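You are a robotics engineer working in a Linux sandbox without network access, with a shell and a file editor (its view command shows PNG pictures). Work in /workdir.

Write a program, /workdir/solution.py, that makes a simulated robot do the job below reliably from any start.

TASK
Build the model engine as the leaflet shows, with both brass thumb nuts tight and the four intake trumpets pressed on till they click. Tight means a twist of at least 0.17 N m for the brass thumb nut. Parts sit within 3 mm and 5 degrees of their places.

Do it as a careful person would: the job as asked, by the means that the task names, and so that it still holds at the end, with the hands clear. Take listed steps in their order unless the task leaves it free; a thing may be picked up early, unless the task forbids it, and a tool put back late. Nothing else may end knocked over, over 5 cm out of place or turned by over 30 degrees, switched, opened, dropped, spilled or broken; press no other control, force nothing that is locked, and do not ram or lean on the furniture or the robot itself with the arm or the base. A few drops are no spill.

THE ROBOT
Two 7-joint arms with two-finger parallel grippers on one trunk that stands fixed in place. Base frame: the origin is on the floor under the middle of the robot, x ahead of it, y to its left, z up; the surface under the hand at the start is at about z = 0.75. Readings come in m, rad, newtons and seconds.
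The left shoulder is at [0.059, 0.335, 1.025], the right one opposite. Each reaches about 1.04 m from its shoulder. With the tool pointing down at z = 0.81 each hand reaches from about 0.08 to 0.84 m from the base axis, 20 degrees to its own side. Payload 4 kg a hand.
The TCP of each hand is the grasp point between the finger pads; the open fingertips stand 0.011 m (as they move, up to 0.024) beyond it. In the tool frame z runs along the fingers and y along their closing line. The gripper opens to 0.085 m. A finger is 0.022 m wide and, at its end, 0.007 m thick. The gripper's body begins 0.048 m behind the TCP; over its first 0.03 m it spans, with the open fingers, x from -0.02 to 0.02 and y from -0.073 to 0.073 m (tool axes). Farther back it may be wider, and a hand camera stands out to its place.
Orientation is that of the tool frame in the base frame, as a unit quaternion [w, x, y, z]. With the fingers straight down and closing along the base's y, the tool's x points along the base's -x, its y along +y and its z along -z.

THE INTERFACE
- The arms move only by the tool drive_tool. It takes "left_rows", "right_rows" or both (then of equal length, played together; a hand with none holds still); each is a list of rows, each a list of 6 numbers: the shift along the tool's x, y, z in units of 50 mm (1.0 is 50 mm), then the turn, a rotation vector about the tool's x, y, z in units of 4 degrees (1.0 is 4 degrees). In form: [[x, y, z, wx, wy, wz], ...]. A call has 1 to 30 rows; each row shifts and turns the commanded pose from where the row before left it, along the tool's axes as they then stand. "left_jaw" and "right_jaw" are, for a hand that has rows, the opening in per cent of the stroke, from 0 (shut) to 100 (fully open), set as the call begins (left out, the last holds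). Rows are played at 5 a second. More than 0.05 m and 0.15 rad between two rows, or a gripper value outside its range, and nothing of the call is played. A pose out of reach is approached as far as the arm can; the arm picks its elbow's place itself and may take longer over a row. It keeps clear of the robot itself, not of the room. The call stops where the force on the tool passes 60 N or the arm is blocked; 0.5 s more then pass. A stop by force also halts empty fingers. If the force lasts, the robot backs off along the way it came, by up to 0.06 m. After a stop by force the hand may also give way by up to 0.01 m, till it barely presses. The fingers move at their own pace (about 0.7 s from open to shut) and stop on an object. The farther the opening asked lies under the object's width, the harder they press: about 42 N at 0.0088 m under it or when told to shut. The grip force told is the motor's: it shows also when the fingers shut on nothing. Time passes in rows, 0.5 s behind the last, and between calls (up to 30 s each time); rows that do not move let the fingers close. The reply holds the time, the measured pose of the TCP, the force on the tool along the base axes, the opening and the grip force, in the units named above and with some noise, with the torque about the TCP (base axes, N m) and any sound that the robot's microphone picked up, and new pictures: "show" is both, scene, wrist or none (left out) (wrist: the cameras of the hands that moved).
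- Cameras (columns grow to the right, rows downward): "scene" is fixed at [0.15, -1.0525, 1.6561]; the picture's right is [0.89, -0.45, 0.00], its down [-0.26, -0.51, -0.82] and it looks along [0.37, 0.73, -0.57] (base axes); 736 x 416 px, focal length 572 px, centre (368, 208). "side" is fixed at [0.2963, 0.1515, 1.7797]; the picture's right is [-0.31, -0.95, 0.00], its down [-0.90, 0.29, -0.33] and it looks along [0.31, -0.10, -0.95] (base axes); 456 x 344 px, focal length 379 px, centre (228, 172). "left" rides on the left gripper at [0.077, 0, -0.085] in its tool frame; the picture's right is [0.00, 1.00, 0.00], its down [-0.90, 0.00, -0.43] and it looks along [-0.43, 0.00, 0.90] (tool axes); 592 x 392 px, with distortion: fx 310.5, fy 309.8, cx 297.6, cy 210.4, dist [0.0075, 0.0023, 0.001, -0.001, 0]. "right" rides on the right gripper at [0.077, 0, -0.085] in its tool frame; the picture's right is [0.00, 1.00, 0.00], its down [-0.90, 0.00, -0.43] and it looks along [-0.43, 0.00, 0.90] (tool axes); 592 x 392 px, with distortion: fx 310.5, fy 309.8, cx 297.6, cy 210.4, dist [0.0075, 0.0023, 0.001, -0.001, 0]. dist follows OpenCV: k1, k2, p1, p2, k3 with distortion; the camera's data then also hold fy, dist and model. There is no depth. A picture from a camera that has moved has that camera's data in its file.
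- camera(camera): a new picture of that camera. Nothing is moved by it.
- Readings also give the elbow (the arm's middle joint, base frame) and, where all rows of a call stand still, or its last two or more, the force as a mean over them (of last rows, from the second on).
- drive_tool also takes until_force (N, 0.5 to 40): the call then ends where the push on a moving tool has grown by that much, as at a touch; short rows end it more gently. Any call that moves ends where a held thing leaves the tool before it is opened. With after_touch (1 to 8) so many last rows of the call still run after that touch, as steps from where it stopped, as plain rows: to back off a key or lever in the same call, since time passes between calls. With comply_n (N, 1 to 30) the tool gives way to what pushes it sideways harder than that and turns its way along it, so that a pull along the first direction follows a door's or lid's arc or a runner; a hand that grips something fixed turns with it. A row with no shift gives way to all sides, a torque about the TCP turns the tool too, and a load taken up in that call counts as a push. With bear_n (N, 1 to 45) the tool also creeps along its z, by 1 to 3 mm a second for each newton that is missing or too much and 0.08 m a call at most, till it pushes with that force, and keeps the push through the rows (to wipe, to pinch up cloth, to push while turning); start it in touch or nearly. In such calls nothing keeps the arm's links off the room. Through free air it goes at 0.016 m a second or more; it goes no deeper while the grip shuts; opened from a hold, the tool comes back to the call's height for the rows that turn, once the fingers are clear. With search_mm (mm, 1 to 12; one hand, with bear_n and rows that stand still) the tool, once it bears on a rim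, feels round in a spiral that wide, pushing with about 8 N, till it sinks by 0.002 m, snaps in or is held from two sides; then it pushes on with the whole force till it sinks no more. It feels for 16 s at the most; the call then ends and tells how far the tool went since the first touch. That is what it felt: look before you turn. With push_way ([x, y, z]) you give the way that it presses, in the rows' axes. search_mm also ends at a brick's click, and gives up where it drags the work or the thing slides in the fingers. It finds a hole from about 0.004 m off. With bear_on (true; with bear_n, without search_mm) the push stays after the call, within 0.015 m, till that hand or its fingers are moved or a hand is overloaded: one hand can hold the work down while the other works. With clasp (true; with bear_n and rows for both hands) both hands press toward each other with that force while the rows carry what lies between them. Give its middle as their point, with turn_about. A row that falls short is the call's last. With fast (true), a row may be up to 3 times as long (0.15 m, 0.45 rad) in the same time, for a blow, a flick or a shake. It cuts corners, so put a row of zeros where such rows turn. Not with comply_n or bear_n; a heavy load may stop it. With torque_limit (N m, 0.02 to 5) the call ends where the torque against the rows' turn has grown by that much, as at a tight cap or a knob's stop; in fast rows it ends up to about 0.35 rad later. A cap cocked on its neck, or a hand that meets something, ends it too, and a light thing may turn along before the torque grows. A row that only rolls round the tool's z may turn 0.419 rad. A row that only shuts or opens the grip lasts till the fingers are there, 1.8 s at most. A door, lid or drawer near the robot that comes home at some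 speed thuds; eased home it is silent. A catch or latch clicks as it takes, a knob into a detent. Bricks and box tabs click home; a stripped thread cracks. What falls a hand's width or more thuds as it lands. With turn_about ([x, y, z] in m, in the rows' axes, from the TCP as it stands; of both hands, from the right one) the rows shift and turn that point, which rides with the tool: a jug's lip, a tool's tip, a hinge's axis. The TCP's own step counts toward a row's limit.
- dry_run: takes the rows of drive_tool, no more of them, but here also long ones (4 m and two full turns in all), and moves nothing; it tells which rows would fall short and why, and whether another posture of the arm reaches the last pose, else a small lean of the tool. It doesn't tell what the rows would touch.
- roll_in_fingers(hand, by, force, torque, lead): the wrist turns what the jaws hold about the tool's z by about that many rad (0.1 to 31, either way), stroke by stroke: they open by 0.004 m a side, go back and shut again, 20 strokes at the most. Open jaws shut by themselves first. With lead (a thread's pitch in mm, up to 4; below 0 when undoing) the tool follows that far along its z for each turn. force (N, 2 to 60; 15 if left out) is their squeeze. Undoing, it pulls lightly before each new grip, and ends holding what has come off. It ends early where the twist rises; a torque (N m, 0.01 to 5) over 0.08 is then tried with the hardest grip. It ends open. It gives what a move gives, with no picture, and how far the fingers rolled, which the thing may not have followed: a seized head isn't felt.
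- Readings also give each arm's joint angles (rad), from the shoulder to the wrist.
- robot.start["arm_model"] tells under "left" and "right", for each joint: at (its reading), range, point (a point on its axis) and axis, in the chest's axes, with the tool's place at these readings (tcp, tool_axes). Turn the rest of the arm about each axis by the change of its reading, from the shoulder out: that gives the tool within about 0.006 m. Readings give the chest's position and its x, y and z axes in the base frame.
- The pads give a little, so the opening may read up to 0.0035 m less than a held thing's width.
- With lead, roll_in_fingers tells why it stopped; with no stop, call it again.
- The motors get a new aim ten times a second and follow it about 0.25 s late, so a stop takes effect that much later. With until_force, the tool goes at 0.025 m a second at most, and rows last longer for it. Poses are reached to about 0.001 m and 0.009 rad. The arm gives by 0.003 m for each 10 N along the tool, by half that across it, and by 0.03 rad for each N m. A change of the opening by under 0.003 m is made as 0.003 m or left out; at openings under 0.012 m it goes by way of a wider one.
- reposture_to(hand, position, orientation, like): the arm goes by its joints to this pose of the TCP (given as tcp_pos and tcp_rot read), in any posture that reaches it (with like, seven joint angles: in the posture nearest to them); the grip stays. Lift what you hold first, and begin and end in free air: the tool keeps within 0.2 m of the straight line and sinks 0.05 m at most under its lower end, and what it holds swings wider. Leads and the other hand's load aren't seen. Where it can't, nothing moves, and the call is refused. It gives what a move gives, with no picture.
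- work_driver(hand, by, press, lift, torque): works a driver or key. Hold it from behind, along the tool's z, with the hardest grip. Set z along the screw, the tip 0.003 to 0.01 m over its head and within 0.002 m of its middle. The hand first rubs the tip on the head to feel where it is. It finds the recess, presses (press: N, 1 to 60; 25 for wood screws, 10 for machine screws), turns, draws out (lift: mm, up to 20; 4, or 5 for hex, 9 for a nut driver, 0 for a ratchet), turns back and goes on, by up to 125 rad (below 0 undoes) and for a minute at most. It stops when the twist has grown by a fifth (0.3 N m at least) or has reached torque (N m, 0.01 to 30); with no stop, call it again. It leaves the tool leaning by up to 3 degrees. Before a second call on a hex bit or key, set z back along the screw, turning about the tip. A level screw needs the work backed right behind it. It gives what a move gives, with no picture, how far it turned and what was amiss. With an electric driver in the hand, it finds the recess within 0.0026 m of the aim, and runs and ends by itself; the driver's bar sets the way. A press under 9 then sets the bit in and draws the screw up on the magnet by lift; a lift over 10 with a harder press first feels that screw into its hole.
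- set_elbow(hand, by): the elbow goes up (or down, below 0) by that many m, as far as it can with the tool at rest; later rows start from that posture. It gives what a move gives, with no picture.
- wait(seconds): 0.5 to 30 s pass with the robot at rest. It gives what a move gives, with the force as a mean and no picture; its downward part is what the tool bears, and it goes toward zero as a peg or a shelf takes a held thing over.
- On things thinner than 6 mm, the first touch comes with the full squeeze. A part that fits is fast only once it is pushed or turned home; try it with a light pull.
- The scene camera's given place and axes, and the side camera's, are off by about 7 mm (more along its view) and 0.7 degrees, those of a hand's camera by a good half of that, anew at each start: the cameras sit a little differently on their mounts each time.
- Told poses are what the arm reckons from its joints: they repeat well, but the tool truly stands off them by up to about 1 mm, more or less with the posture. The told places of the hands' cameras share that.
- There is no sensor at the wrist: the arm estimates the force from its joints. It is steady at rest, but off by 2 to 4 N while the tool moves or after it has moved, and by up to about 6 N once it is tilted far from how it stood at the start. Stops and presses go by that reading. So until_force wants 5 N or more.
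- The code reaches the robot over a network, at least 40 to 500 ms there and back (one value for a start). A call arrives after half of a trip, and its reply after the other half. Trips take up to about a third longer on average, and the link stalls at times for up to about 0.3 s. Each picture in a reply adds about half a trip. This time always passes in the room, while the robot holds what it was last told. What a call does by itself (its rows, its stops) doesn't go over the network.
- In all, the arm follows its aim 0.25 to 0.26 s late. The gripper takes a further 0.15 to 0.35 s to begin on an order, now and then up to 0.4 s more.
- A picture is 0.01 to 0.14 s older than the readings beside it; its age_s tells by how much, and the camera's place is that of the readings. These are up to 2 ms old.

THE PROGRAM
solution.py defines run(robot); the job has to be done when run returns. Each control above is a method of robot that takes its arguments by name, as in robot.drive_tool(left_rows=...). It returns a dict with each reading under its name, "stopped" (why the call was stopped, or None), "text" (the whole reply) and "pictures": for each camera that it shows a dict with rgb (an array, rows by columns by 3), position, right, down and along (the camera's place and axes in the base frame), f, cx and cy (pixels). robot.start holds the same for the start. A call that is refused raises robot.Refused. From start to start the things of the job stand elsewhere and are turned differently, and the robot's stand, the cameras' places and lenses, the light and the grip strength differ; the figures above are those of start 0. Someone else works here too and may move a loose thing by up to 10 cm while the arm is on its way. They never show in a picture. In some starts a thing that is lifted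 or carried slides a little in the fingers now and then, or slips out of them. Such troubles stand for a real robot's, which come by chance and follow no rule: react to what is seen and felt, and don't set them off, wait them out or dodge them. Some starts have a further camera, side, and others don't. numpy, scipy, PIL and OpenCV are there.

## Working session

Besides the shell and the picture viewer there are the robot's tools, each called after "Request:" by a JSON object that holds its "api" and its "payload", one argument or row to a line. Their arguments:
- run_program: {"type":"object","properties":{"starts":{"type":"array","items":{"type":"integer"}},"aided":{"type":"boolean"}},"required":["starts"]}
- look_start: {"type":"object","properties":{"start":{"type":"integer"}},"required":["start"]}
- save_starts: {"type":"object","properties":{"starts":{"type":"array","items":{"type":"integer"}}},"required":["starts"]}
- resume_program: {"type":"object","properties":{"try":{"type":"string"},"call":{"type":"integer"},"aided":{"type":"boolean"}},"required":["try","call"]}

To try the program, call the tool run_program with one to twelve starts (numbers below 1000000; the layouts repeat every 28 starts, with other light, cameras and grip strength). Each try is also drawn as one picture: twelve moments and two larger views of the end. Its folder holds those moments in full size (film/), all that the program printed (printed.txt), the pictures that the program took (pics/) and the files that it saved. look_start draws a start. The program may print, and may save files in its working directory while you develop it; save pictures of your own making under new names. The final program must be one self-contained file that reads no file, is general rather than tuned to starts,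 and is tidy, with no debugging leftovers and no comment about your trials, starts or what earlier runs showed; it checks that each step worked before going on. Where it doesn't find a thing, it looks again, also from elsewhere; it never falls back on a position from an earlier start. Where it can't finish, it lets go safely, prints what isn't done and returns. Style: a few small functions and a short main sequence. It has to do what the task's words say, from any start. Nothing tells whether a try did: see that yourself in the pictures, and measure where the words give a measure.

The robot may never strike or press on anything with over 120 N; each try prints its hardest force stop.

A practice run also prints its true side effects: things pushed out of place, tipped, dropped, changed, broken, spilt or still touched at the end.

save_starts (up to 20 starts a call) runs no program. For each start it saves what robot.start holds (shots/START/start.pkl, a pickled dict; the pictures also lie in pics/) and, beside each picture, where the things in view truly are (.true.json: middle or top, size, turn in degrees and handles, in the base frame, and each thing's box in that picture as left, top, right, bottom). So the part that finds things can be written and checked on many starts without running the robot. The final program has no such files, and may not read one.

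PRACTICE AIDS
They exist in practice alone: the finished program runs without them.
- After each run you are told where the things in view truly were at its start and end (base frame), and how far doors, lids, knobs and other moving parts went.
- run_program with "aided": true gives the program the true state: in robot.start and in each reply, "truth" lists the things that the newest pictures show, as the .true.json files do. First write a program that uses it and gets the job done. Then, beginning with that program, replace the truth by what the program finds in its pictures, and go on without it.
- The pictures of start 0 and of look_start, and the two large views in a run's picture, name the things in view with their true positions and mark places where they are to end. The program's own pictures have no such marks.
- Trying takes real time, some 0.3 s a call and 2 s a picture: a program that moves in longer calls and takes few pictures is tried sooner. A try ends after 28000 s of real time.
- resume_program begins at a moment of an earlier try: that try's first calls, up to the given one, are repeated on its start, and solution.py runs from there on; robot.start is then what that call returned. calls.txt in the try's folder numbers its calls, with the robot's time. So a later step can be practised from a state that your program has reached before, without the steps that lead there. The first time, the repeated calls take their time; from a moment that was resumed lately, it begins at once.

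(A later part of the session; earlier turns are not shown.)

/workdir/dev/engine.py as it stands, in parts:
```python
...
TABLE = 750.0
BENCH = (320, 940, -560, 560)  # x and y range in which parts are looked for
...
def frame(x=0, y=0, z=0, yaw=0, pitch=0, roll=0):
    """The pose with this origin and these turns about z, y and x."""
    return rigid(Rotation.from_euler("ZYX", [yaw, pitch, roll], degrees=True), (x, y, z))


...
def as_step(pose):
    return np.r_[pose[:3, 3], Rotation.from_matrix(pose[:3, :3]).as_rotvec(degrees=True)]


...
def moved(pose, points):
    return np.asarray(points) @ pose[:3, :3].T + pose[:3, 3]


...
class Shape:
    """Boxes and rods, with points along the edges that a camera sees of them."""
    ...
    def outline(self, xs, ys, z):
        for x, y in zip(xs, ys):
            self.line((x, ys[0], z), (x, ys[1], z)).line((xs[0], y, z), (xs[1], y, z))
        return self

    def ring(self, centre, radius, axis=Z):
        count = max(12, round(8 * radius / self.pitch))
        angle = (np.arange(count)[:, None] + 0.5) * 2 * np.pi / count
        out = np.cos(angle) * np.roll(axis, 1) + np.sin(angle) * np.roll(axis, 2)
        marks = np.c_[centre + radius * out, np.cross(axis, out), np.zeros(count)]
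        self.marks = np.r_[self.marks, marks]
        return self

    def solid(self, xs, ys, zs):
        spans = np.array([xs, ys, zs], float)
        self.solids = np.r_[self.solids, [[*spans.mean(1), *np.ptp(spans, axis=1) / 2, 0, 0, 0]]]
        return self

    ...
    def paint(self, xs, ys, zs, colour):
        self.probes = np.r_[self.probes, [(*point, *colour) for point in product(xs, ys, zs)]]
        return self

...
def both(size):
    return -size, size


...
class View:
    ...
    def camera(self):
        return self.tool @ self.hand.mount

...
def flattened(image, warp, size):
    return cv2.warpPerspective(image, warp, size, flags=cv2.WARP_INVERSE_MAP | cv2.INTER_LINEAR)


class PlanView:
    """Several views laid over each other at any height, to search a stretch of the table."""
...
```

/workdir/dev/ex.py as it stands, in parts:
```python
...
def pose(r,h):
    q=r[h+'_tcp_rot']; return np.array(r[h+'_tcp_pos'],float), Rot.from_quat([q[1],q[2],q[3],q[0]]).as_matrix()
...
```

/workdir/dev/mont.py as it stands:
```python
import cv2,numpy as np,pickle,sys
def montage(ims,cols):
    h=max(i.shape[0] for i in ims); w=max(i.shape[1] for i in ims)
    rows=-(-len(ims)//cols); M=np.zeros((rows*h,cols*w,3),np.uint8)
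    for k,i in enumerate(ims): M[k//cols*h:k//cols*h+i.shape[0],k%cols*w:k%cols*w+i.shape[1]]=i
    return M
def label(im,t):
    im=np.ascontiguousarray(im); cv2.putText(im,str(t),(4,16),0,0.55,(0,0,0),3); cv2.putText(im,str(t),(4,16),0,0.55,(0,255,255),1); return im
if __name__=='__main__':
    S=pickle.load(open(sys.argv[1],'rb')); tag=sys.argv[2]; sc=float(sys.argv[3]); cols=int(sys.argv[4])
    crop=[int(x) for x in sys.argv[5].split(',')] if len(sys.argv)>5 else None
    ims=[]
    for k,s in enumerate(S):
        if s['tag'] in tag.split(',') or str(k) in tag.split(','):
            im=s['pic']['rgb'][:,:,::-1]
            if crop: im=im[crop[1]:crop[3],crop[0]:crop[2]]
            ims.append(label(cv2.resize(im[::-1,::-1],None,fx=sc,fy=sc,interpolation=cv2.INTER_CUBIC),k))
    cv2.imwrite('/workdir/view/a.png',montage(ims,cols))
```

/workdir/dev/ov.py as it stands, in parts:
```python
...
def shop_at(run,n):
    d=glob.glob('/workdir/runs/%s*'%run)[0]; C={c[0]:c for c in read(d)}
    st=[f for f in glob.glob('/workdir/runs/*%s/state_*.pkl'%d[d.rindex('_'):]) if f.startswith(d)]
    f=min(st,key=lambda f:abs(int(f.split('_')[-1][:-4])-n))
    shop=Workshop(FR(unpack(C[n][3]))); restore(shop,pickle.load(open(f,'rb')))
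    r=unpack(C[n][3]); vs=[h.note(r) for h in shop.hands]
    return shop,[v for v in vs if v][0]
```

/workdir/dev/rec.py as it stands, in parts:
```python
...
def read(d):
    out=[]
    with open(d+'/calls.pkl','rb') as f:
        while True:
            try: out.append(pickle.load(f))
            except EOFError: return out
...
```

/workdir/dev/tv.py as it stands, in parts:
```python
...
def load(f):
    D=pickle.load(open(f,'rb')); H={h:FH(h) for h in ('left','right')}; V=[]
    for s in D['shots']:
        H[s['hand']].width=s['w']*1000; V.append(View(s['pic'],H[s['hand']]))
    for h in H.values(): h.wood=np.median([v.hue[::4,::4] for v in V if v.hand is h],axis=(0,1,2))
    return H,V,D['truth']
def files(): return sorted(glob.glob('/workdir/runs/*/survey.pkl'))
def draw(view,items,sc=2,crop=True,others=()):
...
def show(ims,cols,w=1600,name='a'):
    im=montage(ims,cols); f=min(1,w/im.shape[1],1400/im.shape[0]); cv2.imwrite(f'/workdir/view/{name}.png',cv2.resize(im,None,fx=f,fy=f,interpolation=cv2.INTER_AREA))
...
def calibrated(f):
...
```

```bash
cd /workdir/dev; cat src/5_plan.py src/6_shop.py; cat xp.py rec.py pic.py ov.py tv.py ed.py build.py
```

```text
# ---------------------------------------------------------------- planning

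SPARE = 13  # how much wider than a part the fingers open to take it


@dataclass(eq=False)
class Plan:
    """A way to take a part and bring it somewhere."""
    cost: float
    hand: Hand
    grip: Grip
    part: Part
    turn: np.ndarray  # from the part as it lies to the part as it is gripped
    goal: np.ndarray

    @property
    def pick(self):
        return self.part.pose @ self.turn @ inv(self.grip.held)

    @property
    def place(self):
        return self.goal @ inv(self.grip.held)


def backed(tool, by):
    return shifted(tool, by * upward(tool))


def crowding(tool, width, cloud):
    """A cost for how near the hand at this pose comes to the cloud's points and to the table."""
    shape, points = hand_shape(round(width)), moved(inv(tool), cloud)
    points = points[(abs(points - (20, 0, -100)) < (100, 95, 145)).all(1)]
    gap = shape.gap(points).min(initial=99)
    floor = moved(tool, shape.skin)[:, 2] - TABLE - np.where(shape.skin[:, 2] > -40, 0.5, 10)
    return min(max(12 - gap, 0) ** 2 / 25, 20) + 20 * (gap < 1) + 100 * (floor.min() < 0)


def effort(hand, tool, width, cloud, rise=60):
    """A cost for coming down to this pose from cruising height."""
    above = backed(tool, rise)
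    cost = hand.strain(tool) + 0.3 * min(hand.strain(above), 50) + crowding(tool, width, cloud[:0])
    if cost > 60:
        return np.inf
    between = shifted(above, (hand.high(above) - above)[:3, 3] / 2)
    near = cloud[norm(cloud[:, :2] - tool[:2, 3], axis=1) < 260]
    return cost + max(crowding(pose, width, near) for pose in (tool, backed(tool, 20), above, between))


def ways_to_take(hands, part, cloud):
    """For each hand and grip, the cheapest way to take the part: {(hand, grip): (cost, turn)}."""
    kind, best = part.kind, {}
    turns = [(0, twin) for twin in kind.twins] + [(4, twin @ rock) for twin in kind.twins for rock in kind.rocks]
    for hand, grip in product(hands, kind.grips):
        best[hand, grip] = min(((extra + effort(hand, part.pose @ turn @ inv(grip.held), grip.width + SPARE, cloud), turn)
                                for extra, turn in turns), key=lambda way: way[0])
    return {key: way for key, way in best.items() if way[0] < np.inf}


def transfers(part, takes, goals, cloud, final):
    """Plans that bring the part to one of the goals, cheapest first."""
    plans = []
    for (hand, grip), (cost, turn) in takes.items():
        if grip.final or not final:
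            tools = [goal @ inv(grip.held) for goal in goals]
            efforts = [effort(hand, tool, grip.width + 6, cloud) for tool in tools]
            plans.append(Plan(cost + min(efforts), hand, grip, part, turn, goals[np.argmin(efforts)]))
    return sorted((plan for plan in plans if plan.cost < np.inf), key=lambda plan: plan.cost)


# ---------------------------------------------------------------- the workshop

SURVEY = ((430, 360, 0, 85), (430, 100, 0, 17), (560, 100, 0, 85),  # the left hand's x, y, tilt and opening
          (680, 100, 12, 47), (680, 360, 12, 85), (560, 360, 0, 17))
FOUND = 0.22  # the least match at which a part counts as seen


class Workshop:
    """The two hands, and what is known of the engine and of the parts on the table."""

    def __init__(self, robot):
        self.robot = robot
        self.hands = [Hand(robot, "left"), Hand(robot, "right")]
        self.built = CRANKCASE.shape                      # the engine as far as it stands
        self.wanted = {kind: kind.count for kind in KINDS}  # how many are still on the table
        self.engine, self.loose, self.clutter = None, [], np.zeros((0, 3))

    def sweep(self, offset=(0, 0), yaw=0):
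        """Pictures of the whole bench, taken with both hands side by side."""
        views = []
        for hand in self.hands:
            hand.go(hand.high(hand.pose))
        for x, y, tilt, opening in SURVEY:
            routes = [hand.route(frame(x + offset[0], y + offset[1] - 230 * (1 + hand.side), CRUISE - 10, pitch=-tilt)
                                 @ frame(yaw=-yaw * hand.side) @ DOWN) for hand in self.hands]
            count = max(map(len, routes))
            for first in range(0, count, 30):
                order = {"show": "wrist"} if first + 30 >= count else {}
                for hand, route in zip(self.hands, routes):
                    poses = (route + route[-1:] * count)[first:min(count, first + 30)]
                    order |= hand.order(poses, None if hand.part else opening)
                reply = self.robot.drive_tool(**order)
                seen = [hand.note(reply) for hand in self.hands]
            views += seen
        return views

    def calibrate(self, views):
        own = [[view for view in views if view.hand is hand] for hand in self.hands]
        for hand, its in zip(self.hands, own):
            hand.wood = np.median([view.hue[::4, ::4] for view in its], axis=(0, 1, 2))
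            find_mount(hand, its)
        score, case = candidates(CRANKCASE, self.built, PlanView(views, BENCH))[0]
        for hand, its in zip(self.hands, own):
            calibrate(hand, its, self.built, fit(self.built, case.pose, its)[0])

    def locate(self, views):
        """Finds the engine and the loose parts in the views; returns the kinds that are missing."""
        found, shapes, missing = [], [], []
        for kind in KINDS:
            if kind in (CRANKCASE, HEAD, CRANKSHAFT, CAMSHAFT):
                plan = PlanView(views, BENCH, list(shapes))
            shape, wanted = self.built if kind is CRANKCASE else kind.shape, self.wanted[kind]
            for score, part in candidates(kind, shape, plan) if wanted else []:
                points = moved(part.pose, shape.skin)
                overlap = max((np.mean(other.gap(moved(inv(pose), points)) < 1) for other, pose in shapes), default=0)
                if wanted and score > FOUND and overlap < 0.2:
                    found.append(part), shapes.append((shape, part.pose))
                    wanted -= 1
            missing += [kind] * wanted
        self.engine = next((part for part in found if part.kind is CRANKCASE), None)
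        self.loose = [part for part in found if part.kind is not CRANKCASE]
        self.clutter = PlanView(views, BENCH, shapes).clutter()
        return missing

    def survey(self):
        """Looks over the bench, and again from elsewhere while something is missing."""
        views = self.sweep()
        if self.hands[0].mount is MOUNT:
            self.calibrate(views)
        for offset, yaw in (((-70, 110), 30), ((-70, -110), 30)):
            if not self.locate(views):
                return
            views += self.sweep(offset, yaw)
        self.locate(views)

    def things(self, but=None):
        return [(self.built, self.engine.pose)] * (but is not self.engine) + [
            (part.kind.shape, part.pose) for part in self.loose if part is not but]

    def cloud(self, but=None):
        return np.vstack([self.clutter] + [moved(pose, shape.skin) for shape, pose in self.things(but)])

    def choose(self, kind, seat):
        """The best plan that brings a part of this kind to its seat on the engine."""
        goals, plans = [self.engine.pose @ seat @ twin for twin in kind.twins], []
        for part in [part for part in self.loose if part.kind is kind]:
            plans += transfers(part, ways_to_take(self.hands, part, self.cloud()), goals, self.cloud(part), True)
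        return sorted(plans, key=lambda plan: plan.cost)

    def spot(self, part, view):
        """Refits a part on the table to a close view."""
        level = frame(yaw=heading(part.pose[:3, 0 if part.pose[2, 2] > 0.5 else 2]))
        pose, score = fit(part.kind.shape, part.pose, [view], part.play, self.things(part), (10, 6, 3, 2, 2), level)
        if score < FOUND:
            raise Trouble(f"the {part.kind.name} is not where it was")
        part.pose = pose

    def take(self, plan):
        """Picks the plan's part up."""
        hand, part, width = plan.hand, plan.part, plan.grip.width
        for other in self.hands:
            if other is not hand:
                other.park()
        hand.travel(backed(plan.pick, 55), width + SPARE)
        self.spot(part, hand.look())
        hand.settle(backed(plan.pick, 35), 1)
        if hand.drive(hand.line(-35 * upward(plan.pick), 6), until_force=12):
            raise Trouble(f"the hand met something on its way to the {part.kind.name}")
        hand.settle(plan.pick, 0.6, 2)
        hand.jaws(width - 12)
        hand.part, hand.held = part, inv(hand.pose) @ plan.pick @ plan.grip.held
        hand.held[1, 3] = plan.grip.held[1, 3]
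        self.loose.remove(part)
        hand.drive(hand.line(55 * upward(plan.pick), 15))

    def check_held(self, hand, view):
        shape = hand.part.kind.shape
        pose, score = fit(shape, view.tool @ hand.held, [view], (3, 0.5, 1.5, 0.5, 2, 0.5), (), (10, 6, 3, 2, 2), view.tool)
        hand.held = inv(view.tool) @ pose
        return score

    def check_engine(self, hand, view):
        others = [(hand.part.kind.shape, view.tool @ hand.held)] if hand.part else []
        self.engine.pose, score = fit(self.built, self.engine.pose, [view], (5, 5, 0.7, 0.1, 0.1, 2), others, (8, 5, 3, 2, 2))
        return score
"""experiment helpers"""
import sys,time; sys.path.insert(0,'/workdir/dev')
from engine import *
from rec import *
np.set_printoptions(precision=2,suppress=True,linewidth=200)
def begin(robot,frm=None):
    if frm:
        shop=Workshop(Rec(robot,frm[1])); restore(shop,pickle.load(open('/workdir/runs/%s/state_%d.pkl'%frm,'rb')))
    else: shop=Workshop(Rec(robot)); shop.survey(); checkpoint(shop,'survey')
    return shop
def get(shop,kind,seat,lift=0):
    for plan in shop.choose(kind,shifted(seat,lift*Z))[:10]:
        h=plan.hand
        if h.can_follow(h.high(h.pose),h.high(plan.pick),plan.pick,h.high(plan.pick),h.high(plan.place),plan.place): break
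        print('cannot follow')
    p0=plan.part.pose; shop.take(plan); seat=shifted(inv(shop.engine.pose)@plan.goal,-lift*Z)
    print(kind.name,h.name,'cost %.1f'%plan.cost,'refit',as_step(inv(p0)@plan.part.pose),'width',h.width,'held',as_step(h.held@inv(plan.grip.held)),'call',shop.robot.n)
    return h,seat
def line_up(shop,h,seat,above,n=2,off=np.zeros(6),aside=0):
    goal=lambda: shop.engine.pose@nudge(off)@shifted(seat,above*Z)@inv(h.held)
    spot=lambda: goal()@frame(y=aside)
    if apart(h.pose,goal())>60: h.travel(spot())
    else: h.go(spot())
    for k in range(n):
        v=h.look(); e0,h0=shop.engine.pose,h.held; s1=shop.check_held(h,v); s2=shop.check_engine(h,v)
        print('  look',shop.robot.n,'held %.2f'%s1,as_step(h.held@inv(h0)),'eng %.2f'%s2,as_step(inv(e0)@shop.engine.pose))
        h.settle(goal(),0.25)
    print('  miss',as_step(inv(goal()@h.held)@h.pose@h.held))
def height(shop,h): return (inv(shop.engine.pose)@h.pose@h.held)[:3,3]
def down(shop,h,by,f=8,pace=4,**k):
    st=h.drive(h.line(-by*Z,pace),until_force=f,**k); print('  down',by,'->',height(shop,h),h.force,st,h.reply.get('sound',''))
    return st
def let_go(shop,h,seat,extra=8,up=60):
    kind=h.part.kind; h.jaws(h.width+extra+2); print('  open',h.reply['text'][-100:] if 'sound' in h.reply['text'] else ''); h.part=None; h.drive(h.line(up*Z,15)); v=h.look(); shop.check_engine(h,v)
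    p,s=fit(kind.shape,shop.engine.pose@seat,[v],(3,3,6,.01,2,2),[(shop.built,shop.engine.pose)],(10,6,3,2,2),shop.engine.pose)
    print('  seated %.2f'%s,as_step(inv(shop.engine.pose@seat)@p),'call',shop.robot.n)
    shop.built=shop.built.joined(kind.shape,seat[:3,3]); shop.wanted[kind]-=1; checkpoint(shop,kind.name)
"""dev recorder: wraps the robot, keeps every call and reply (pictures as png)"""
import pickle,cv2,numpy as np,time
def pack(r):
    r=dict(r); r['pictures']={k:{**p,'rgb':cv2.imencode('.png',p['rgb'])[1].tobytes()} for k,p in (r.get('pictures') or {}).items() if k in('left','right')}; return r
def unpack(r):
    r=dict(r); r['pictures']={k:{**p,'rgb':cv2.imdecode(np.frombuffer(p['rgb'],np.uint8),1)} for k,p in r['pictures'].items()}; return r
class Rec:
    def __init__(s,robot,n=0):
        s.r=robot; s.start=robot.start; s.Refused=robot.Refused; s.n=n; s.f=open('calls.pkl','wb'); pickle.dump((n,'start',{},pack(robot.start)),s.f); s.last=robot.start
    def __getattr__(s,k):
        def call(**kw):
            s.n+=1; r=getattr(s.r,k)(**kw); pickle.dump((s.n,k,kw,pack(r)),s.f); s.f.flush()
            if k!='dry_run': s.last=r
            return r
        return call
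def read(d):
    out=[]
    with open(d+'/calls.pkl','rb') as f:
        while True:
            try: out.append(pickle.load(f))
            except EOFError: return out
def state(shop):
    import engine as E
    P=lambda p:p and (p.kind.name,p.pose,p.play)
    return dict(built=(shop.built.solids,shop.built.marks,shop.built.probes),wanted={k.name:v for k,v in shop.wanted.items()},engine=P(shop.engine),loose=[P(p) for p in shop.loose],clutter=shop.clutter,
      hands=[dict(mount=h.mount,wood=h.wood,skew=h.skew,aim=h.aim,held=h.held,part=P(h.part)) for h in shop.hands],extra={k:v for k,v in vars(shop).items() if k in('done','seated')})
def restore(shop,S):
    import engine as E
    K={k.name:k for k in E.KINDS}; P=lambda p:p and E.Part(K[p[0]],p[1],p[2])
    shop.built=E.Shape(); shop.built.solids,shop.built.marks,shop.built.probes=S['built']; shop.wanted={K[k]:v for k,v in S['wanted'].items()}
    shop.engine=P(S['engine']); shop.loose=[P(p) for p in S['loose']]; shop.clutter=S['clutter']; vars(shop).update(S.get('extra',{}))
    for h,d in zip(shop.hands,S['hands']):
        vars(h).update(d); h.part=P(d['part']); h.note({**shop.robot.start,'pictures':{}})
def checkpoint(shop,name=''):
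    pickle.dump(state(shop),open('state_%d.pkl'%shop.robot.n,'wb')); print('CHECKPOINT',shop.robot.n,name)
"""pic.py RUN cols call[:hand] ... : raw wrist pictures"""
import sys,cv2,numpy as np,glob
from rec import *
from mont import montage,label
d=glob.glob('/workdir/runs/%s*'%sys.argv[1])[0]; C={c[0]:c for c in read(d)}; ims=[]
for a in sys.argv[3:]:
    r=unpack(C[int(a)][3])
    for k,p in r['pictures'].items(): ims.append(label(np.ascontiguousarray(p['rgb'][::-1,::-1,::-1]),a+k[0]))
cv2.imwrite('/workdir/view/a.png',montage(ims,int(sys.argv[2])))
"""ov.py RUN cols call ... : offline overlay of engine state nearest before the call"""
from tv import *
from rec import *
class FR:
    def __init__(s,start): s.start=start
def shop_at(run,n):
    d=glob.glob('/workdir/runs/%s*'%run)[0]; C={c[0]:c for c in read(d)}
    st=[f for f in glob.glob('/workdir/runs/*%s/state_*.pkl'%d[d.rindex('_'):]) if f.startswith(d)]
    f=min(st,key=lambda f:abs(int(f.split('_')[-1][:-4])-n))
    shop=Workshop(FR(unpack(C[n][3]))); restore(shop,pickle.load(open(f,'rb')))
    r=unpack(C[n][3]); vs=[h.note(r) for h in shop.hands]
    return shop,[v for v in vs if v][0]
"""offline helpers"""
import pickle,glob,time,sys,os
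exec(open('/workdir/dev/build.py').read())
from engine import *
import engine as E
from mont import montage,label
class FH:
    def __init__(s,name): s.name=name; s.mount=MOUNT.copy(); s.width=85
def load(f):
    D=pickle.load(open(f,'rb')); H={h:FH(h) for h in ('left','right')}; V=[]
    for s in D['shots']:
        H[s['hand']].width=s['w']*1000; V.append(View(s['pic'],H[s['hand']]))
    for h in H.values(): h.wood=np.median([v.hue[::4,::4] for v in V if v.hand is h],axis=(0,1,2))
    return H,V,D['truth']
def files(): return sorted(glob.glob('/workdir/runs/*/survey.pkl'))
def draw(view,items,sc=2,crop=True,others=()):
    im=cv2.resize(np.clip(view.image,0,255).astype(np.uint8)[:,:,::-1],None,fx=sc,fy=sc,interpolation=cv2.INTER_CUBIC); A=[]
    for k,(shape,pose) in enumerate(items):
        e=view.edges(shape,pose,others) if len(shape.solids) else (shape.marks[:,:3],shape.marks[:,3:6])
        if not len(e[0]): continue
        uv=view.trace(e,pose)[0]; A.append(uv)
        for u in uv: cv2.circle(im,(int((u[0]*sc+(sc-1)/2)*8),int((u[1]*sc+(sc-1)/2)*8)),7,[(0,255,0),(255,0,255),(255,255,0)][k%3],-1,cv2.LINE_AA,3)
    if crop and A:
        A=np.vstack(A); lo=np.maximum(A.min(0)*sc-30,0).astype(int); hi=(A.max(0)*sc+30).astype(int); im=im[lo[1]:hi[1],lo[0]:hi[0]]
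    return np.ascontiguousarray(im[::-1,::-1])
def show(ims,cols,w=1600,name='a'):
    im=montage(ims,cols); f=min(1,w/im.shape[1],1400/im.shape[0]); cv2.imwrite(f'/workdir/view/{name}.png',cv2.resize(im,None,fx=f,fy=f,interpolation=cv2.INTER_AREA))
np.set_printoptions(precision=2,suppress=True,linewidth=200)
TN={'crankcase':'engine crankcase','thumb nut':'brass thumb nut'}
CEN={'crankcase':(0,0,69.5),'cylinder block':(0,0,20),'cylinder head':(0,-10.5,16.5),'cam cover':(0,0,12),'crankshaft':(0.5,0,0),'camshaft':(0,0,0),'cylinder liner':(0,0,14),'thumb nut':(0,0,7.5),'intake trumpet':(0,0,21)}
def terr(kind,pose,T):
    c=moved(pose,CEN[kind.name]); ts=[t for t in T if t['name']==TN.get(kind.name,kind.name)]
    if not ts: return np.ones(3)*999,999,None
    t=min(ts,key=lambda t:norm(np.array(t['centre'])*1000-c)); d=c-np.array(t['centre'])*1000
    if kind.name=='intake trumpet': a=heading(pose[:3,2])+90-t['yaw'] if t['tilt']>45 else (0 if pose[2,2]>.9 else 90)
    elif kind.name in('cylinder liner','thumb nut'): a=0
    else: a=heading(pose[:3,0])-t['yaw']
    m=180 if kind.name in('cylinder block','cam cover','camshaft') else 360
    return d,(a+m/2)%m-m/2,t
def calibrated(f):
    H,V,T=load(f); cf=f.replace('survey.pkl','mounts.pkl')
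    if not os.path.exists(cf):
        for h in H.values():
            vs=[v for v in V if v.hand is h]; find_mount(h,vs); c=T[0]
            p,s=fit(CRANKCASE.shape,frame(c['centre'][0]*1000,c['centre'][1]*1000,TABLE,c['yaw']),vs,reaches=(8,5,3,2,2)); calibrate(h,vs,CRANKCASE.shape,p)
        pickle.dump({k:h.mount for k,h in H.items()},open(cf,'wb'))
    for k,m in pickle.load(open(cf,'rb')).items(): H[k].mount=m
    return H,V,T
class Ed:
    def __init__(s,f): s.f=f if '/' in f else '/workdir/dev/src/'+f; s.s=open(s.f).read()
    def rep(s,a,b,n=1):
        assert s.s.count(a)==n or (n==0 and a in s.s),(s.s.count(a),a)
        s.s=s.s.replace(a,b); return s
    def between(s,a,b,new):
        i=s.s.index(a); j=s.s.index(b,i+1) if b else len(s.s)
        s.s=s.s[:i]+new+s.s[j:]; return s
    def save(s): open(s.f,'w').write(s.s)
import glob
open('/workdir/dev/engine.py','w').write(''.join(open(f).read() for f in sorted(glob.glob('/workdir/dev/src/*.py'))))
```

View /workdir/start0/pics/000_scene.png

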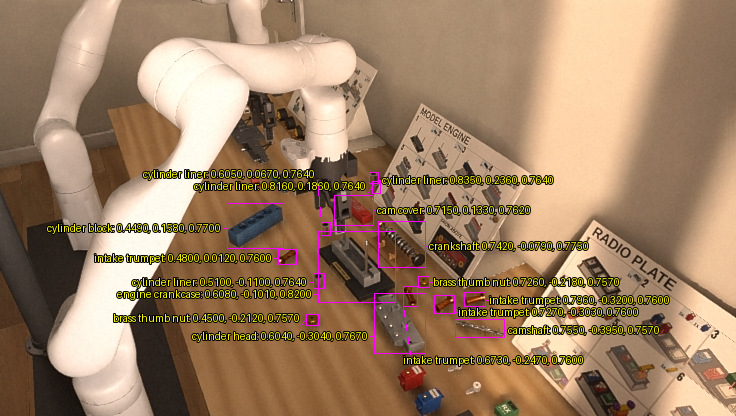

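```bash
cd /workdir; cat solution.py; ls runs; ls runs/010_start0 runs/012_start0; tail -30 runs/010_start0/printed.txt; cat dev/t_plan2.py dev/t_find.py dev/two.sh dev/tab.py
```

```text
import sys,pickle; sys.path.insert(0,'/workdir/dev')
from xp import *
def run(robot):
    shop=Workshop(Rec(robot,356)); restore(shop,pickle.load(open('/workdir/runs/010_start0/state_345.pkl','rb'))); h=shop.hands[1]; h.part=None; h.aim=h.pose
    def tell():
        v=h.look(); T=h.reply['truth']; shop.check_engine(h,v)
        print('    ',[(t['name'][-5:],t['centre'][2],t['yaw']) for t in T if t['name'][-3:] in('nut','ase') and t['centre'][2]>.8],'%.2f'%heading(shop.engine.pose[:3,0]))
    tell()
    for tq in (0.22,0.26,0.3,0.35,0.42,0.5,0.6,0.8,1.0,1.5):
        r=shop.robot.roll_in_fingers(hand='right',by=1.5,lead=1.0,torque=tq); h.note(r); h.aim=h.pose
        print(tq,r['t'],r['text'].split('1.0]]')[-1].replace('\n',' '),r.get('sound'))
        tell()
003_start0
004_start0
005_start0
006_start0
007_start1
007_start13
007_start15
007_start17
007_start2
007_start20
007_start23
007_start25
007_start26
007_start27
007_start3
007_start8
008_start0
009_start0
010_start0
011_start0
012_start0
runs/010_start0:
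calls.pkl
calls.txt
film
film.png
pics
printed.txt
solution.py
state_223.pkl
state_237.pkl
state_273.pkl
state_295.pkl
state_322.pkl
state_345.pkl

runs/012_start0:
calls.pkl
calls.txt
film
film.png
pics
printed.txt
solution.py
cannot follow
cannot follow
cannot follow
cannot follow
cannot follow
cannot follow
cam cover right cost 17.5 refit [-0.8   0.94 -0.06 -0.   -0.    0.26] width 35.1 held [ 0.41 -0.09  0.17 -0.1  -0.14 -0.33] call 310
  look 312 held 0.63 [ 0.2  -0.17  1.26  0.01 -0.75 -0.16] eng 0.00 [-0.01  0.21  0.01  0.01 -0.   -0.14]
  miss [-0.11  0.41  0.66  0.33 -0.11  0.18]
  down 46 -> [ -0.38   1.24 126.1 ] [ 0.4 -0.3  2.7] stopped in row 8 (right hand): the force on the tool changed by as much as was asked; the commanded pose now lies on the row's line, as far along as the tool got 
  open 
  seated 0.76 [-0.08 -0.05 -0.16  0.   -0.96 -0.18] call 322
CHECKPOINT 322 cam cover
thumb nut right cost 7.1 refit [-0.07 -0.57  0.02 -0.   -0.    0.  ] width 25.1 held [-0.12 -0.16 -0.5  -0.34 -0.08 -0.18] call 331
  look 333 held 0.71 [ 0.06 -0.04 -0.06 -0.06  0.02  0.  ] eng 0.22 [ 0.5   0.26 -0.26 -0.03  0.01 -0.11]
  look 340 held 0.70 [-0.06 -0.02  0.04 -0.06  0.    0.  ] eng 0.24 [-0.18 -0.45 -0.19 -0.03  0.   -0.01]
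  miss [-0.03 -0.01  0.46 -0.13 -0.11  0.18]
CHECKPOINT 345 nut above
  down 14 -> [ 68.25  -9.44 134.26] [ 0.4 -0.4  0.3] stopped in row 10 (right hand): the force on the tool changed by as much as was asked; the commanded pose now lies on the row's line, as far along as the tool got 
t: [-0.002, 0.356, 0.935, -0.004]
right_wrist_force: [0.4, -0.4, 0.3]
right_ft_torque: [-0.12, -0.02, -0.12]
right_gripper_width: 0.0251
right_gripper_force: 41.4
right_joint angles: [0.038, 0.78, -0.504, 1.232, 0.372, 1.229, 1.869]
right_elbow: [0.3539, -0.325, 1.3259]
right joints allow a turn about the tool's z of: [5.76, -1.571]
chest position: [-0.0001, 0.0, 1.0247]
chest axes: [[1.0, 0.0, 0.0], [0.0, 1.0, 0.0], [0.0, 0.0, 1.0]]
stopped in row 10 (right hand): the force on the tool changed by as much as was asked; the commanded pose now lies on the row's line, as far along as the tool got
from tv import *
class FR:
    def __init__(s): s.start=pickle.load(open('/workdir/shots/0/start.pkl','rb')); s.start['pictures']={}
poses=pickle.load(open('poses.pkl','rb')); K={k.name:k for k in KINDS}
SEATS=[(CRANKSHAFT,frame(z=48)),(BLOCK,frame(z=43)),(LINER,frame(42,0,63)),(HEAD,frame(z=83)),(CAMSHAFT,frame(z=113)),(COVER,frame(z=103)),(NUT,frame(68,-10,127)),(TRUMPET,frame(42,-29,103))]
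for f in [files()[int(i)] for i in sys.argv[1:]]:
    H,V,T=calibrated(f); shop=Workshop(FR()); P=[Part(K[n],p) for n,p in poses[f]]; shop.engine=P[0]; shop.loose=P[1:]
    shop.clutter=PlanView(V,BENCH,shop.things()).clutter()
    for kind,seat in SEATS:
        t=time.time(); pl=shop.choose(kind,seat); o=[]
        for part in [p for p in shop.loose if p.kind is kind]:
            q=[p for p in pl if p.part is part]
            o.append('%s%.0f(%d)'%(q[0].hand.name[0],q[0].cost,np.degrees(np.arccos(-q[0].pick[2,2]))+.5) if q else 'NONE@%d,%d'%tuple(part.pose[:2,3]))
        print(kind.name.replace(' ','_'),','.join(o) if kind.count==1 else '['+' '.join(o)+']' ,*(['%.0fs'%(time.time()-t)] if sys.argv[1]=='0' and f==files()[0] else []))
        shop.loose=[p for p in shop.loose if p.kind is not kind]; shop.built=shop.built.joined(kind.shape,seat[:3,3])
from tv import *
for f in [files()[int(i)] for i in sys.argv[1:]]:
    H,V,T=calibrated(f); oth=[]
    for kind in KINDS:
        if kind in(CRANKCASE,HEAD,CRANKSHAFT,CAMSHAFT): plan=PlanView(V,BENCH,list(oth))
        C=candidates(kind,plan)
        good={};bad=[]
        for s,p in C:
            d,a,tt=terr(kind,p,T)
            if norm(d)<6 and (abs(a)<10 or kind is TRUMPET): good.setdefault(id(tt),round(s,2))
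            else: bad.append((s,norm(d)))
        if kind.count==1 and C: oth.append((kind.shape,C[0][1]))
        w=min(good.values()) if len(good)==kind.count else -1; b=(bad+[(0,0)])[0]
        print(kind.name.replace(' ','_'),'%d/%d%s'%(100*w,100*b[0],'n' if b[1]<40 else ''))
python -c "import tv"; export OMP_NUM_THREADS=1 OPENBLAS_NUM_THREADS=1
python $1 0 1 2 3 4 5 6 > /tmp/a.txt & sleep 2; python $1 7 8 9 10 11 12 > /tmp/b.txt; wait; cat /tmp/a.txt /tmp/b.txt
import sys,collections
D=collections.defaultdict(list)
for l in sys.stdin: k,*v=l.split(); D[k].append(' '.join(v))
for k,v in D.items(): print('%-15s'%k,*v)
```

```bash
cd /workdir/runs; for d in 006* 007* 008* 009* 010*; do echo $d $(stat -c %y $d/solution.py $d/printed.txt $d/film.png | cut -c12-19) $(tail -1 $d/calls.txt | cut -c1-60); done; sed -n 1,200p 010_start0/calls.txt | tail -62 | cut -c1-110 | head -64
```

```text
006_start0 07:22:15 07:22:16 00:00:00 6 14.2 s drive_tool
007_start1 07:23:27 07:23:28 00:00:00 6 14.1 s drive_tool
007_start13 07:24:24 07:24:24 00:00:00 6 14.8 s drive_tool
007_start15 07:23:59 07:23:59 00:00:00 6 16.4 s drive_tool
007_start17 07:24:01 07:24:01 00:00:00 6 19.9 s drive_tool
007_start2 07:24:27 07:24:27 00:00:00 6 15.0 s drive_tool
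007_start20 07:23:31 07:23:32 00:00:00 6 18.7 s drive_tool
007_start23 07:24:26 07:24:26 00:00:00 6 16.5 s drive_tool
007_start25 07:24:26 07:24:26 00:00:00 6 16.7 s drive_tool
007_start26 07:24:01 07:24:02 00:00:00 6 15.0 s drive_tool
007_start27 07:23:33 07:23:34 00:00:00 6 13.5 s drive_tool
007_start3 07:23:34 07:23:34 00:00:00 6 16.4 s drive_tool
007_start8 07:23:58 07:23:59 00:00:00 6 15.0 s drive_tool
008_start0 08:01:28 08:05:16 00:00:00 64 136.2 s drive_tool
009_start0 08:06:27 08:12:28 00:00:00 194 300.7 s drive_tool
010_start0 08:13:23 08:22:29 00:00:00 346 495.1 s drive_tool
139 216.1 s drive_tool
140 217.8 s drive_tool
141 219.8 s drive_tool
142 220.6 s drive_tool
143 228.2 s dry_run
144 234.8 s drive_tool
145 236.0 s drive_tool
146 236.9 s drive_tool
147 237.9 s drive_tool
148 239.9 s drive_tool
149 241.1 s drive_tool
150 242.6 s drive_tool
151 245.2 s drive_tool
152 246.1 s drive_tool
153 247.1 s drive_tool
154 247.9 s drive_tool
155 248.8 s drive_tool
156 249.6 s drive_tool
157 250.5 s drive_tool
158 251.3 s drive_tool
159 252.1 s drive_tool
160 253.2 s drive_tool
161 254.0 s drive_tool
162 254.9 s drive_tool
163 255.7 s drive_tool
164 256.6 s drive_tool
165 257.4 s drive_tool
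166 259.8 s drive_tool
167 261.5 s drive_tool
168 263.1 s drive_tool
169 264.0 s drive_tool
170 268.3 s dry_run
171 272.3 s drive_tool
172 273.1 s drive_tool
173 274.1 s drive_tool
174 276.1 s drive_tool
175 277.0 s drive_tool
176 278.4 s drive_tool
177 279.9 s drive_tool
178 283.9 s drive_tool
179 284.8 s drive_tool
180 285.8 s drive_tool
181 286.7 s drive_tool
182 287.5 s drive_tool
183 288.4 s drive_tool
184 289.2 s drive_tool
185 290.1 s drive_tool
186 290.9 s drive_tool
187 292.0 s drive_tool
188 292.9 s drive_tool
189 293.7 s drive_tool
190 294.6 s drive_tool
191 297.0 s drive_tool
192 298.2 s drive_tool
193 299.9 s drive_tool
194 300.7 s drive_tool
195 302.0 s dry_run
196 302.1 s dry_run
197 302.2 s dry_run
198 302.4 s dry_run
199 302.5 s dry_run
200 302.6 s dry_run
```

```bash
cd /workdir/dev; cat > t_edge.py <<'EOF'
from tv import *
ims=[]
for f in files():
    H,V,T=calibrated(f); acc=np.zeros((240,160,3),np.float32); n=np.zeros((240,160,1),np.float32)
    plane=np.array([[5,0,150],[0,5,-600],[0,0,TABLE],[0,0,1.]]); P=PlanView(V,BENCH)
    for v,m in zip(V,P.masks):
        w=v.lens@inv(v.camera)[:3]@plane; k=flattened(m,np.diag([.25,.25,1])@w,(160,240))[...,None]
        acc+=flattened(v.image,w,(160,240))*k; n+=k
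    im=(acc/(n+1e-3)).clip(0,255).astype(np.uint8)[:,:,::-1].copy()
    for x in (300,400): im[::6,(x-150)//5]=(0,255,0)
    ims.append(label(cv2.resize(im,None,fx=1.4,fy=1.4),f.split('/')[-2][9:]))
show(ims,7)
EOF
python t_edge.py
```

```text
(no output)
```

View /workdir/view/a.png

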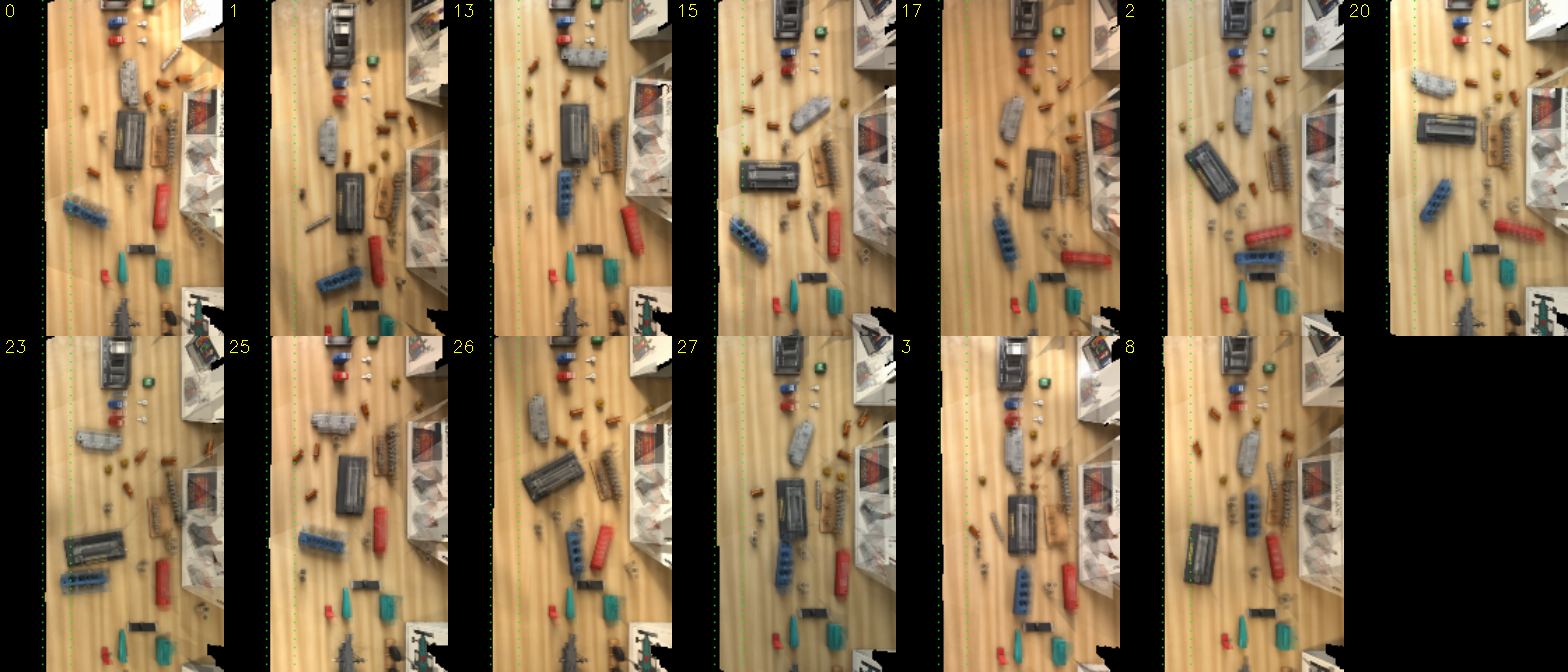

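```bash
cd /workdir/dev; cat > t_cov.py <<'EOF'
from ov import *
C=read('/workdir/runs/010_start0'); print([(c[0],list(c[3]['pictures'])) for c in C if c[3].get('pictures') and c[0]>290])
S=pickle.load(open('/workdir/runs/010_start0/state_295.pkl','rb')); p0=[p[1] for p in S['loose'] if p[0]=='cam cover'][0]
ims=[]
ns=[c[0] for c in C if c[3].get('pictures') and 296<c[0]<=322]
for n in ns:
    shop,v=shop_at('010',n); T=[t for t in [c for c in C if c[0]==n][0][3].get('truth',[]) if t['name']=='cam cover']
    t=T[0]; print(n,t); g=frame(*(np.array(t['centre'])*1000-(0,0,12)),t['yaw'])
    p,s=fit(COVER.shape,g,[v],(5,5,3,1,1,3),(),(8,5,3,2,2)); print(as_step(inv(g)@p),s)
    ims.append(draw(v,[(COVER.shape,p)],3))
show(ims,1,1400)
EOF
python t_cov.py
```

```text
[(295, ['right']), (306, ['right']), (312, ['right']), (322, ['right']), (325, ['right']), (333, ['right']), (340, ['right'])]Traceback (most recent call last):
  File "/workdir/dev/t_cov.py", line 8, in <module>
    t=T[0]; print(n,t); g=frame(*(np.array(t['centre'])*1000-(0,0,12)),t['yaw'])
      ~^^^
IndexError: list index out of range
```

View /workdir/view/a.png

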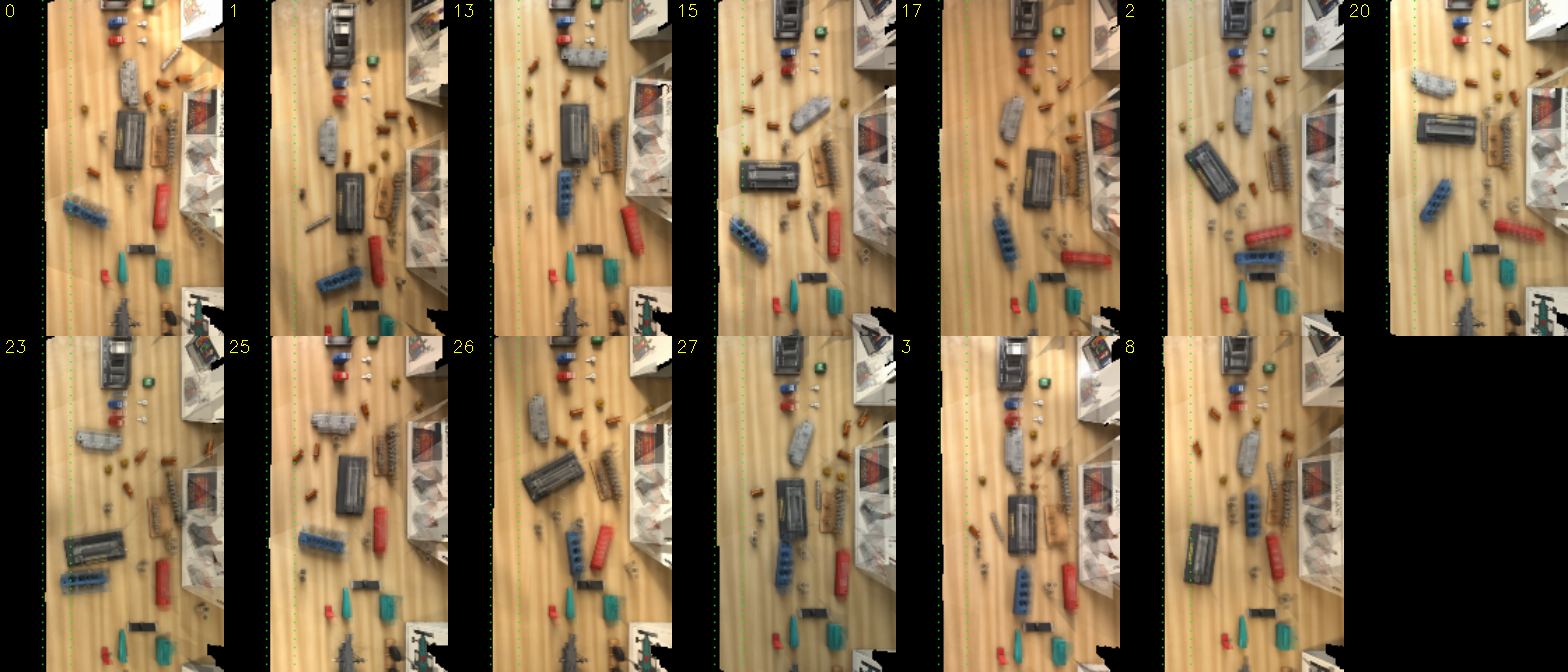

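```bash
cd /workdir/dev; cat > t_cov.py <<'EOF'
from ov import *
S=pickle.load(open('/workdir/runs/010_start0/state_295.pkl','rb')); p0=[p[1] for p in S['loose'] if p[0]=='cam cover'][0]
ims=[]
def cov(w,h,c):
    s=Shape().solid(both(78),both(w-c/2),(0,h)).outline(both(78),both(w),0).outline(both(78-c),both(w-c),h)
    for x,y in STUDS: s.ring((x,y,h),3.4)
    return s.paint(range(-70, 71, 28), both(12), [18], RED)
for n in (306,322):
    shop,v=shop_at('010',n); g=p0 if n==306 else shop.engine.pose@frame(z=103.7)
    for sh in (COVER.shape,cov(17.6,24,1),cov(17.6,24,2),cov(17.6,24,0))[::-1]:
        p,s=fit(sh,g,[v],(5,5,3,1,1,3),(),(8,5,3,2,2)); print(n,as_step(inv(g)@p),s)
    p,s=fit(COVER.shape,g,[v],ON_TABLE,(),(8,5,3,2,2))
    ims.append(draw(v,[(COVER.shape,p)],4))
show(ims,2,1400)
EOF
python t_cov.py
```

```text
306 [-0.51 -0.24 -1.29 -0.66 -0.11  0.34] 0.6205531994574763
306 [-1.16 -0.86 -1.96 -0.28 -0.03 -0.25] 0.635482568617699
306 [-0.2   0.92 -0.7  -0.31  0.03  0.62] 0.620659490423414
306 [-0.73  0.64 -2.29 -0.41  0.01  0.28] 0.7008098592533223
322 [-0.11 -0.62 -2.57  0.02 -0.01 -0.18] 0.5751595358726973
322 [-0.82  0.89  2.27 -0.02  0.1  -0.01] 0.5127957013146999
322 [-0.46  0.08 -0.07  0.02  0.09 -0.14] 0.6667977114653099
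322 [ 0.64  0.07  0.59  0.01  0.13 -0.15] 0.6251275200746627
```

View /workdir/view/a.png

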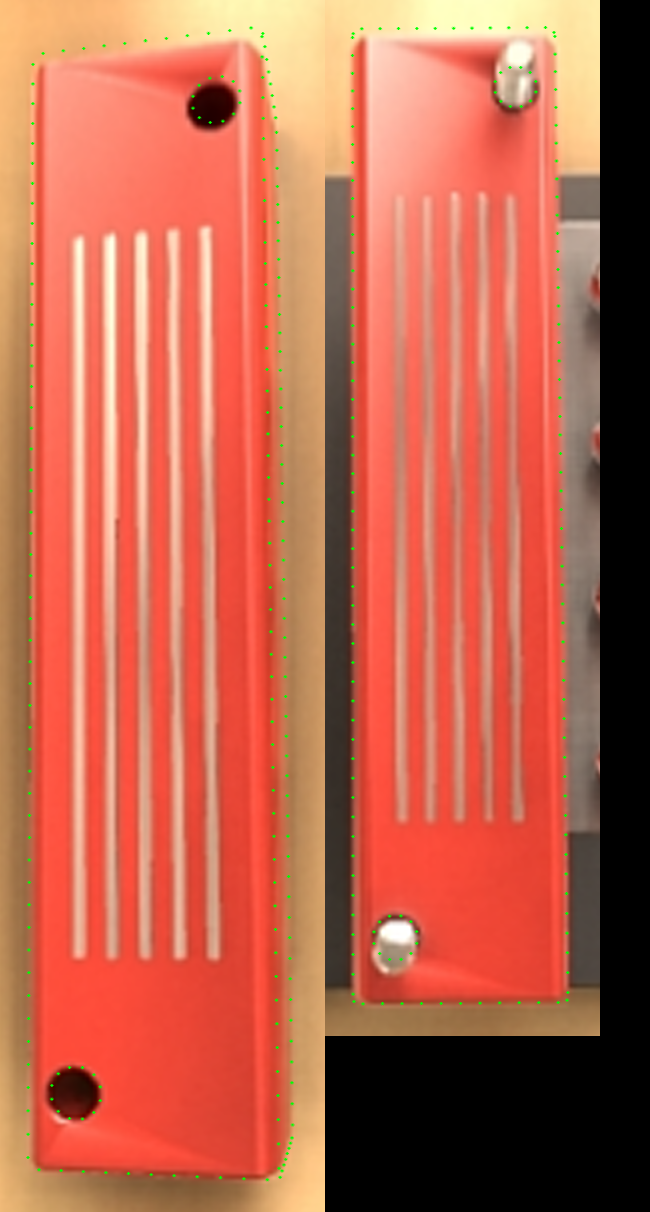

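```bash
cd /workdir/dev; cat > t_cov.py <<'EOF'
from ov import *
S=pickle.load(open('/workdir/runs/010_start0/state_295.pkl','rb')); p0=[p[1] for p in S['loose'] if p[0]=='cam cover'][0]
ims=[]
H=Shape(1).solid(both(78),both(17),(0,24)).paint([0],[0],[0],RED)
for x,y in STUDS: H.ring((x,y,24),3.4)
for n in (306,322):
    shop,v=shop_at('010',n); g=p0 if n==306 else shop.engine.pose@frame(z=103.7)
    p,s=fit(H,g,[v],(5,5,3,.01,.01,3),(),(8,5,3,2,2)); print(as_step(inv(g)@p),moved(inv(p),v.camera[:3,3]))
    plane=p@np.array([[.125,0,-85],[0,.125,-25],[0,0,24],[0,0,1.]])
    im=flattened(v.image,v.lens@inv(v.camera)[:3]@plane,(1360,400))
    pr=im[:,500:860,1].mean(1); d=np.gradient(pr); k=[i for i in range(2,398) if abs(d[i])>.8 and abs(d[i])==abs(d[i-4:i+5]).max(initial=0)]
    print([(round(i*.125-25,2),round(float(d[i]),1)) for i in k])
    pr=im[192:208,:,1].mean(0); d=np.gradient(pr); k=[i for i in range(5,1355) if abs(d[i])>1.5 and abs(d[i])==abs(d[i-4:i+5]).max()]
    print([(round(i*.125-85,2),round(float(d[i]),1)) for i in k])
    ims.append(im.clip(0,255).astype(np.uint8)[:,:,::-1].copy())
show(ims,1,1000)
EOF
python t_cov.py
```

```text
[-0.47  0.3  -1.06 -0.   -0.    0.27] [ 34.08  31.19 187.75]
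[(-23.75, -0.9), (-21.62, -1.2), (-20.75, -1.2), (-19.0, -1.6), (-15.5, -8.3), (-14.38, 4.3), (-9.88, 12.2), (-8.62, -12.7), (-5.75, 11.1), (-4.25, -16.1), (-0.88, 13.3), (0.38, -10.5), (3.62, 13.2), (5.12, -10.4), (8.0, 10.6), (9.5, -13.4), (14.0, 4.7), (14.88, -3.6), (16.0, -1.9), (17.62, 4.4), (20.62, 1.0), (23.25, 0.9)]
[(-77.0, -4.6), (-72.75, 2.8), (-50.5, 8.5), (50.38, -8.6), (77.88, 3.9)]
[-0.14 -0.16  1.49 -0.   -0.   -0.24] [-28.73   0.05 217.61]
[(-23.25, -1.9), (-19.88, 1.4), (-18.62, 0.9), (-16.0, -3.9), (-14.5, 4.1), (-13.75, -6.0), (-9.38, 8.1), (-7.88, -5.6), (-5.0, 5.9), (-3.5, -4.6), (-0.38, 5.1), (0.88, -5.4), (4.0, 5.3), (5.25, -6.0), (8.25, 4.4), (9.88, -5.4), (14.25, -7.4), (16.88, -7.1), (18.12, 1.1)]
[(-76.88, -6.5), (-49.38, 4.9), (50.75, -5.5), (71.38, -3.5), (75.88, 7.2)]
```

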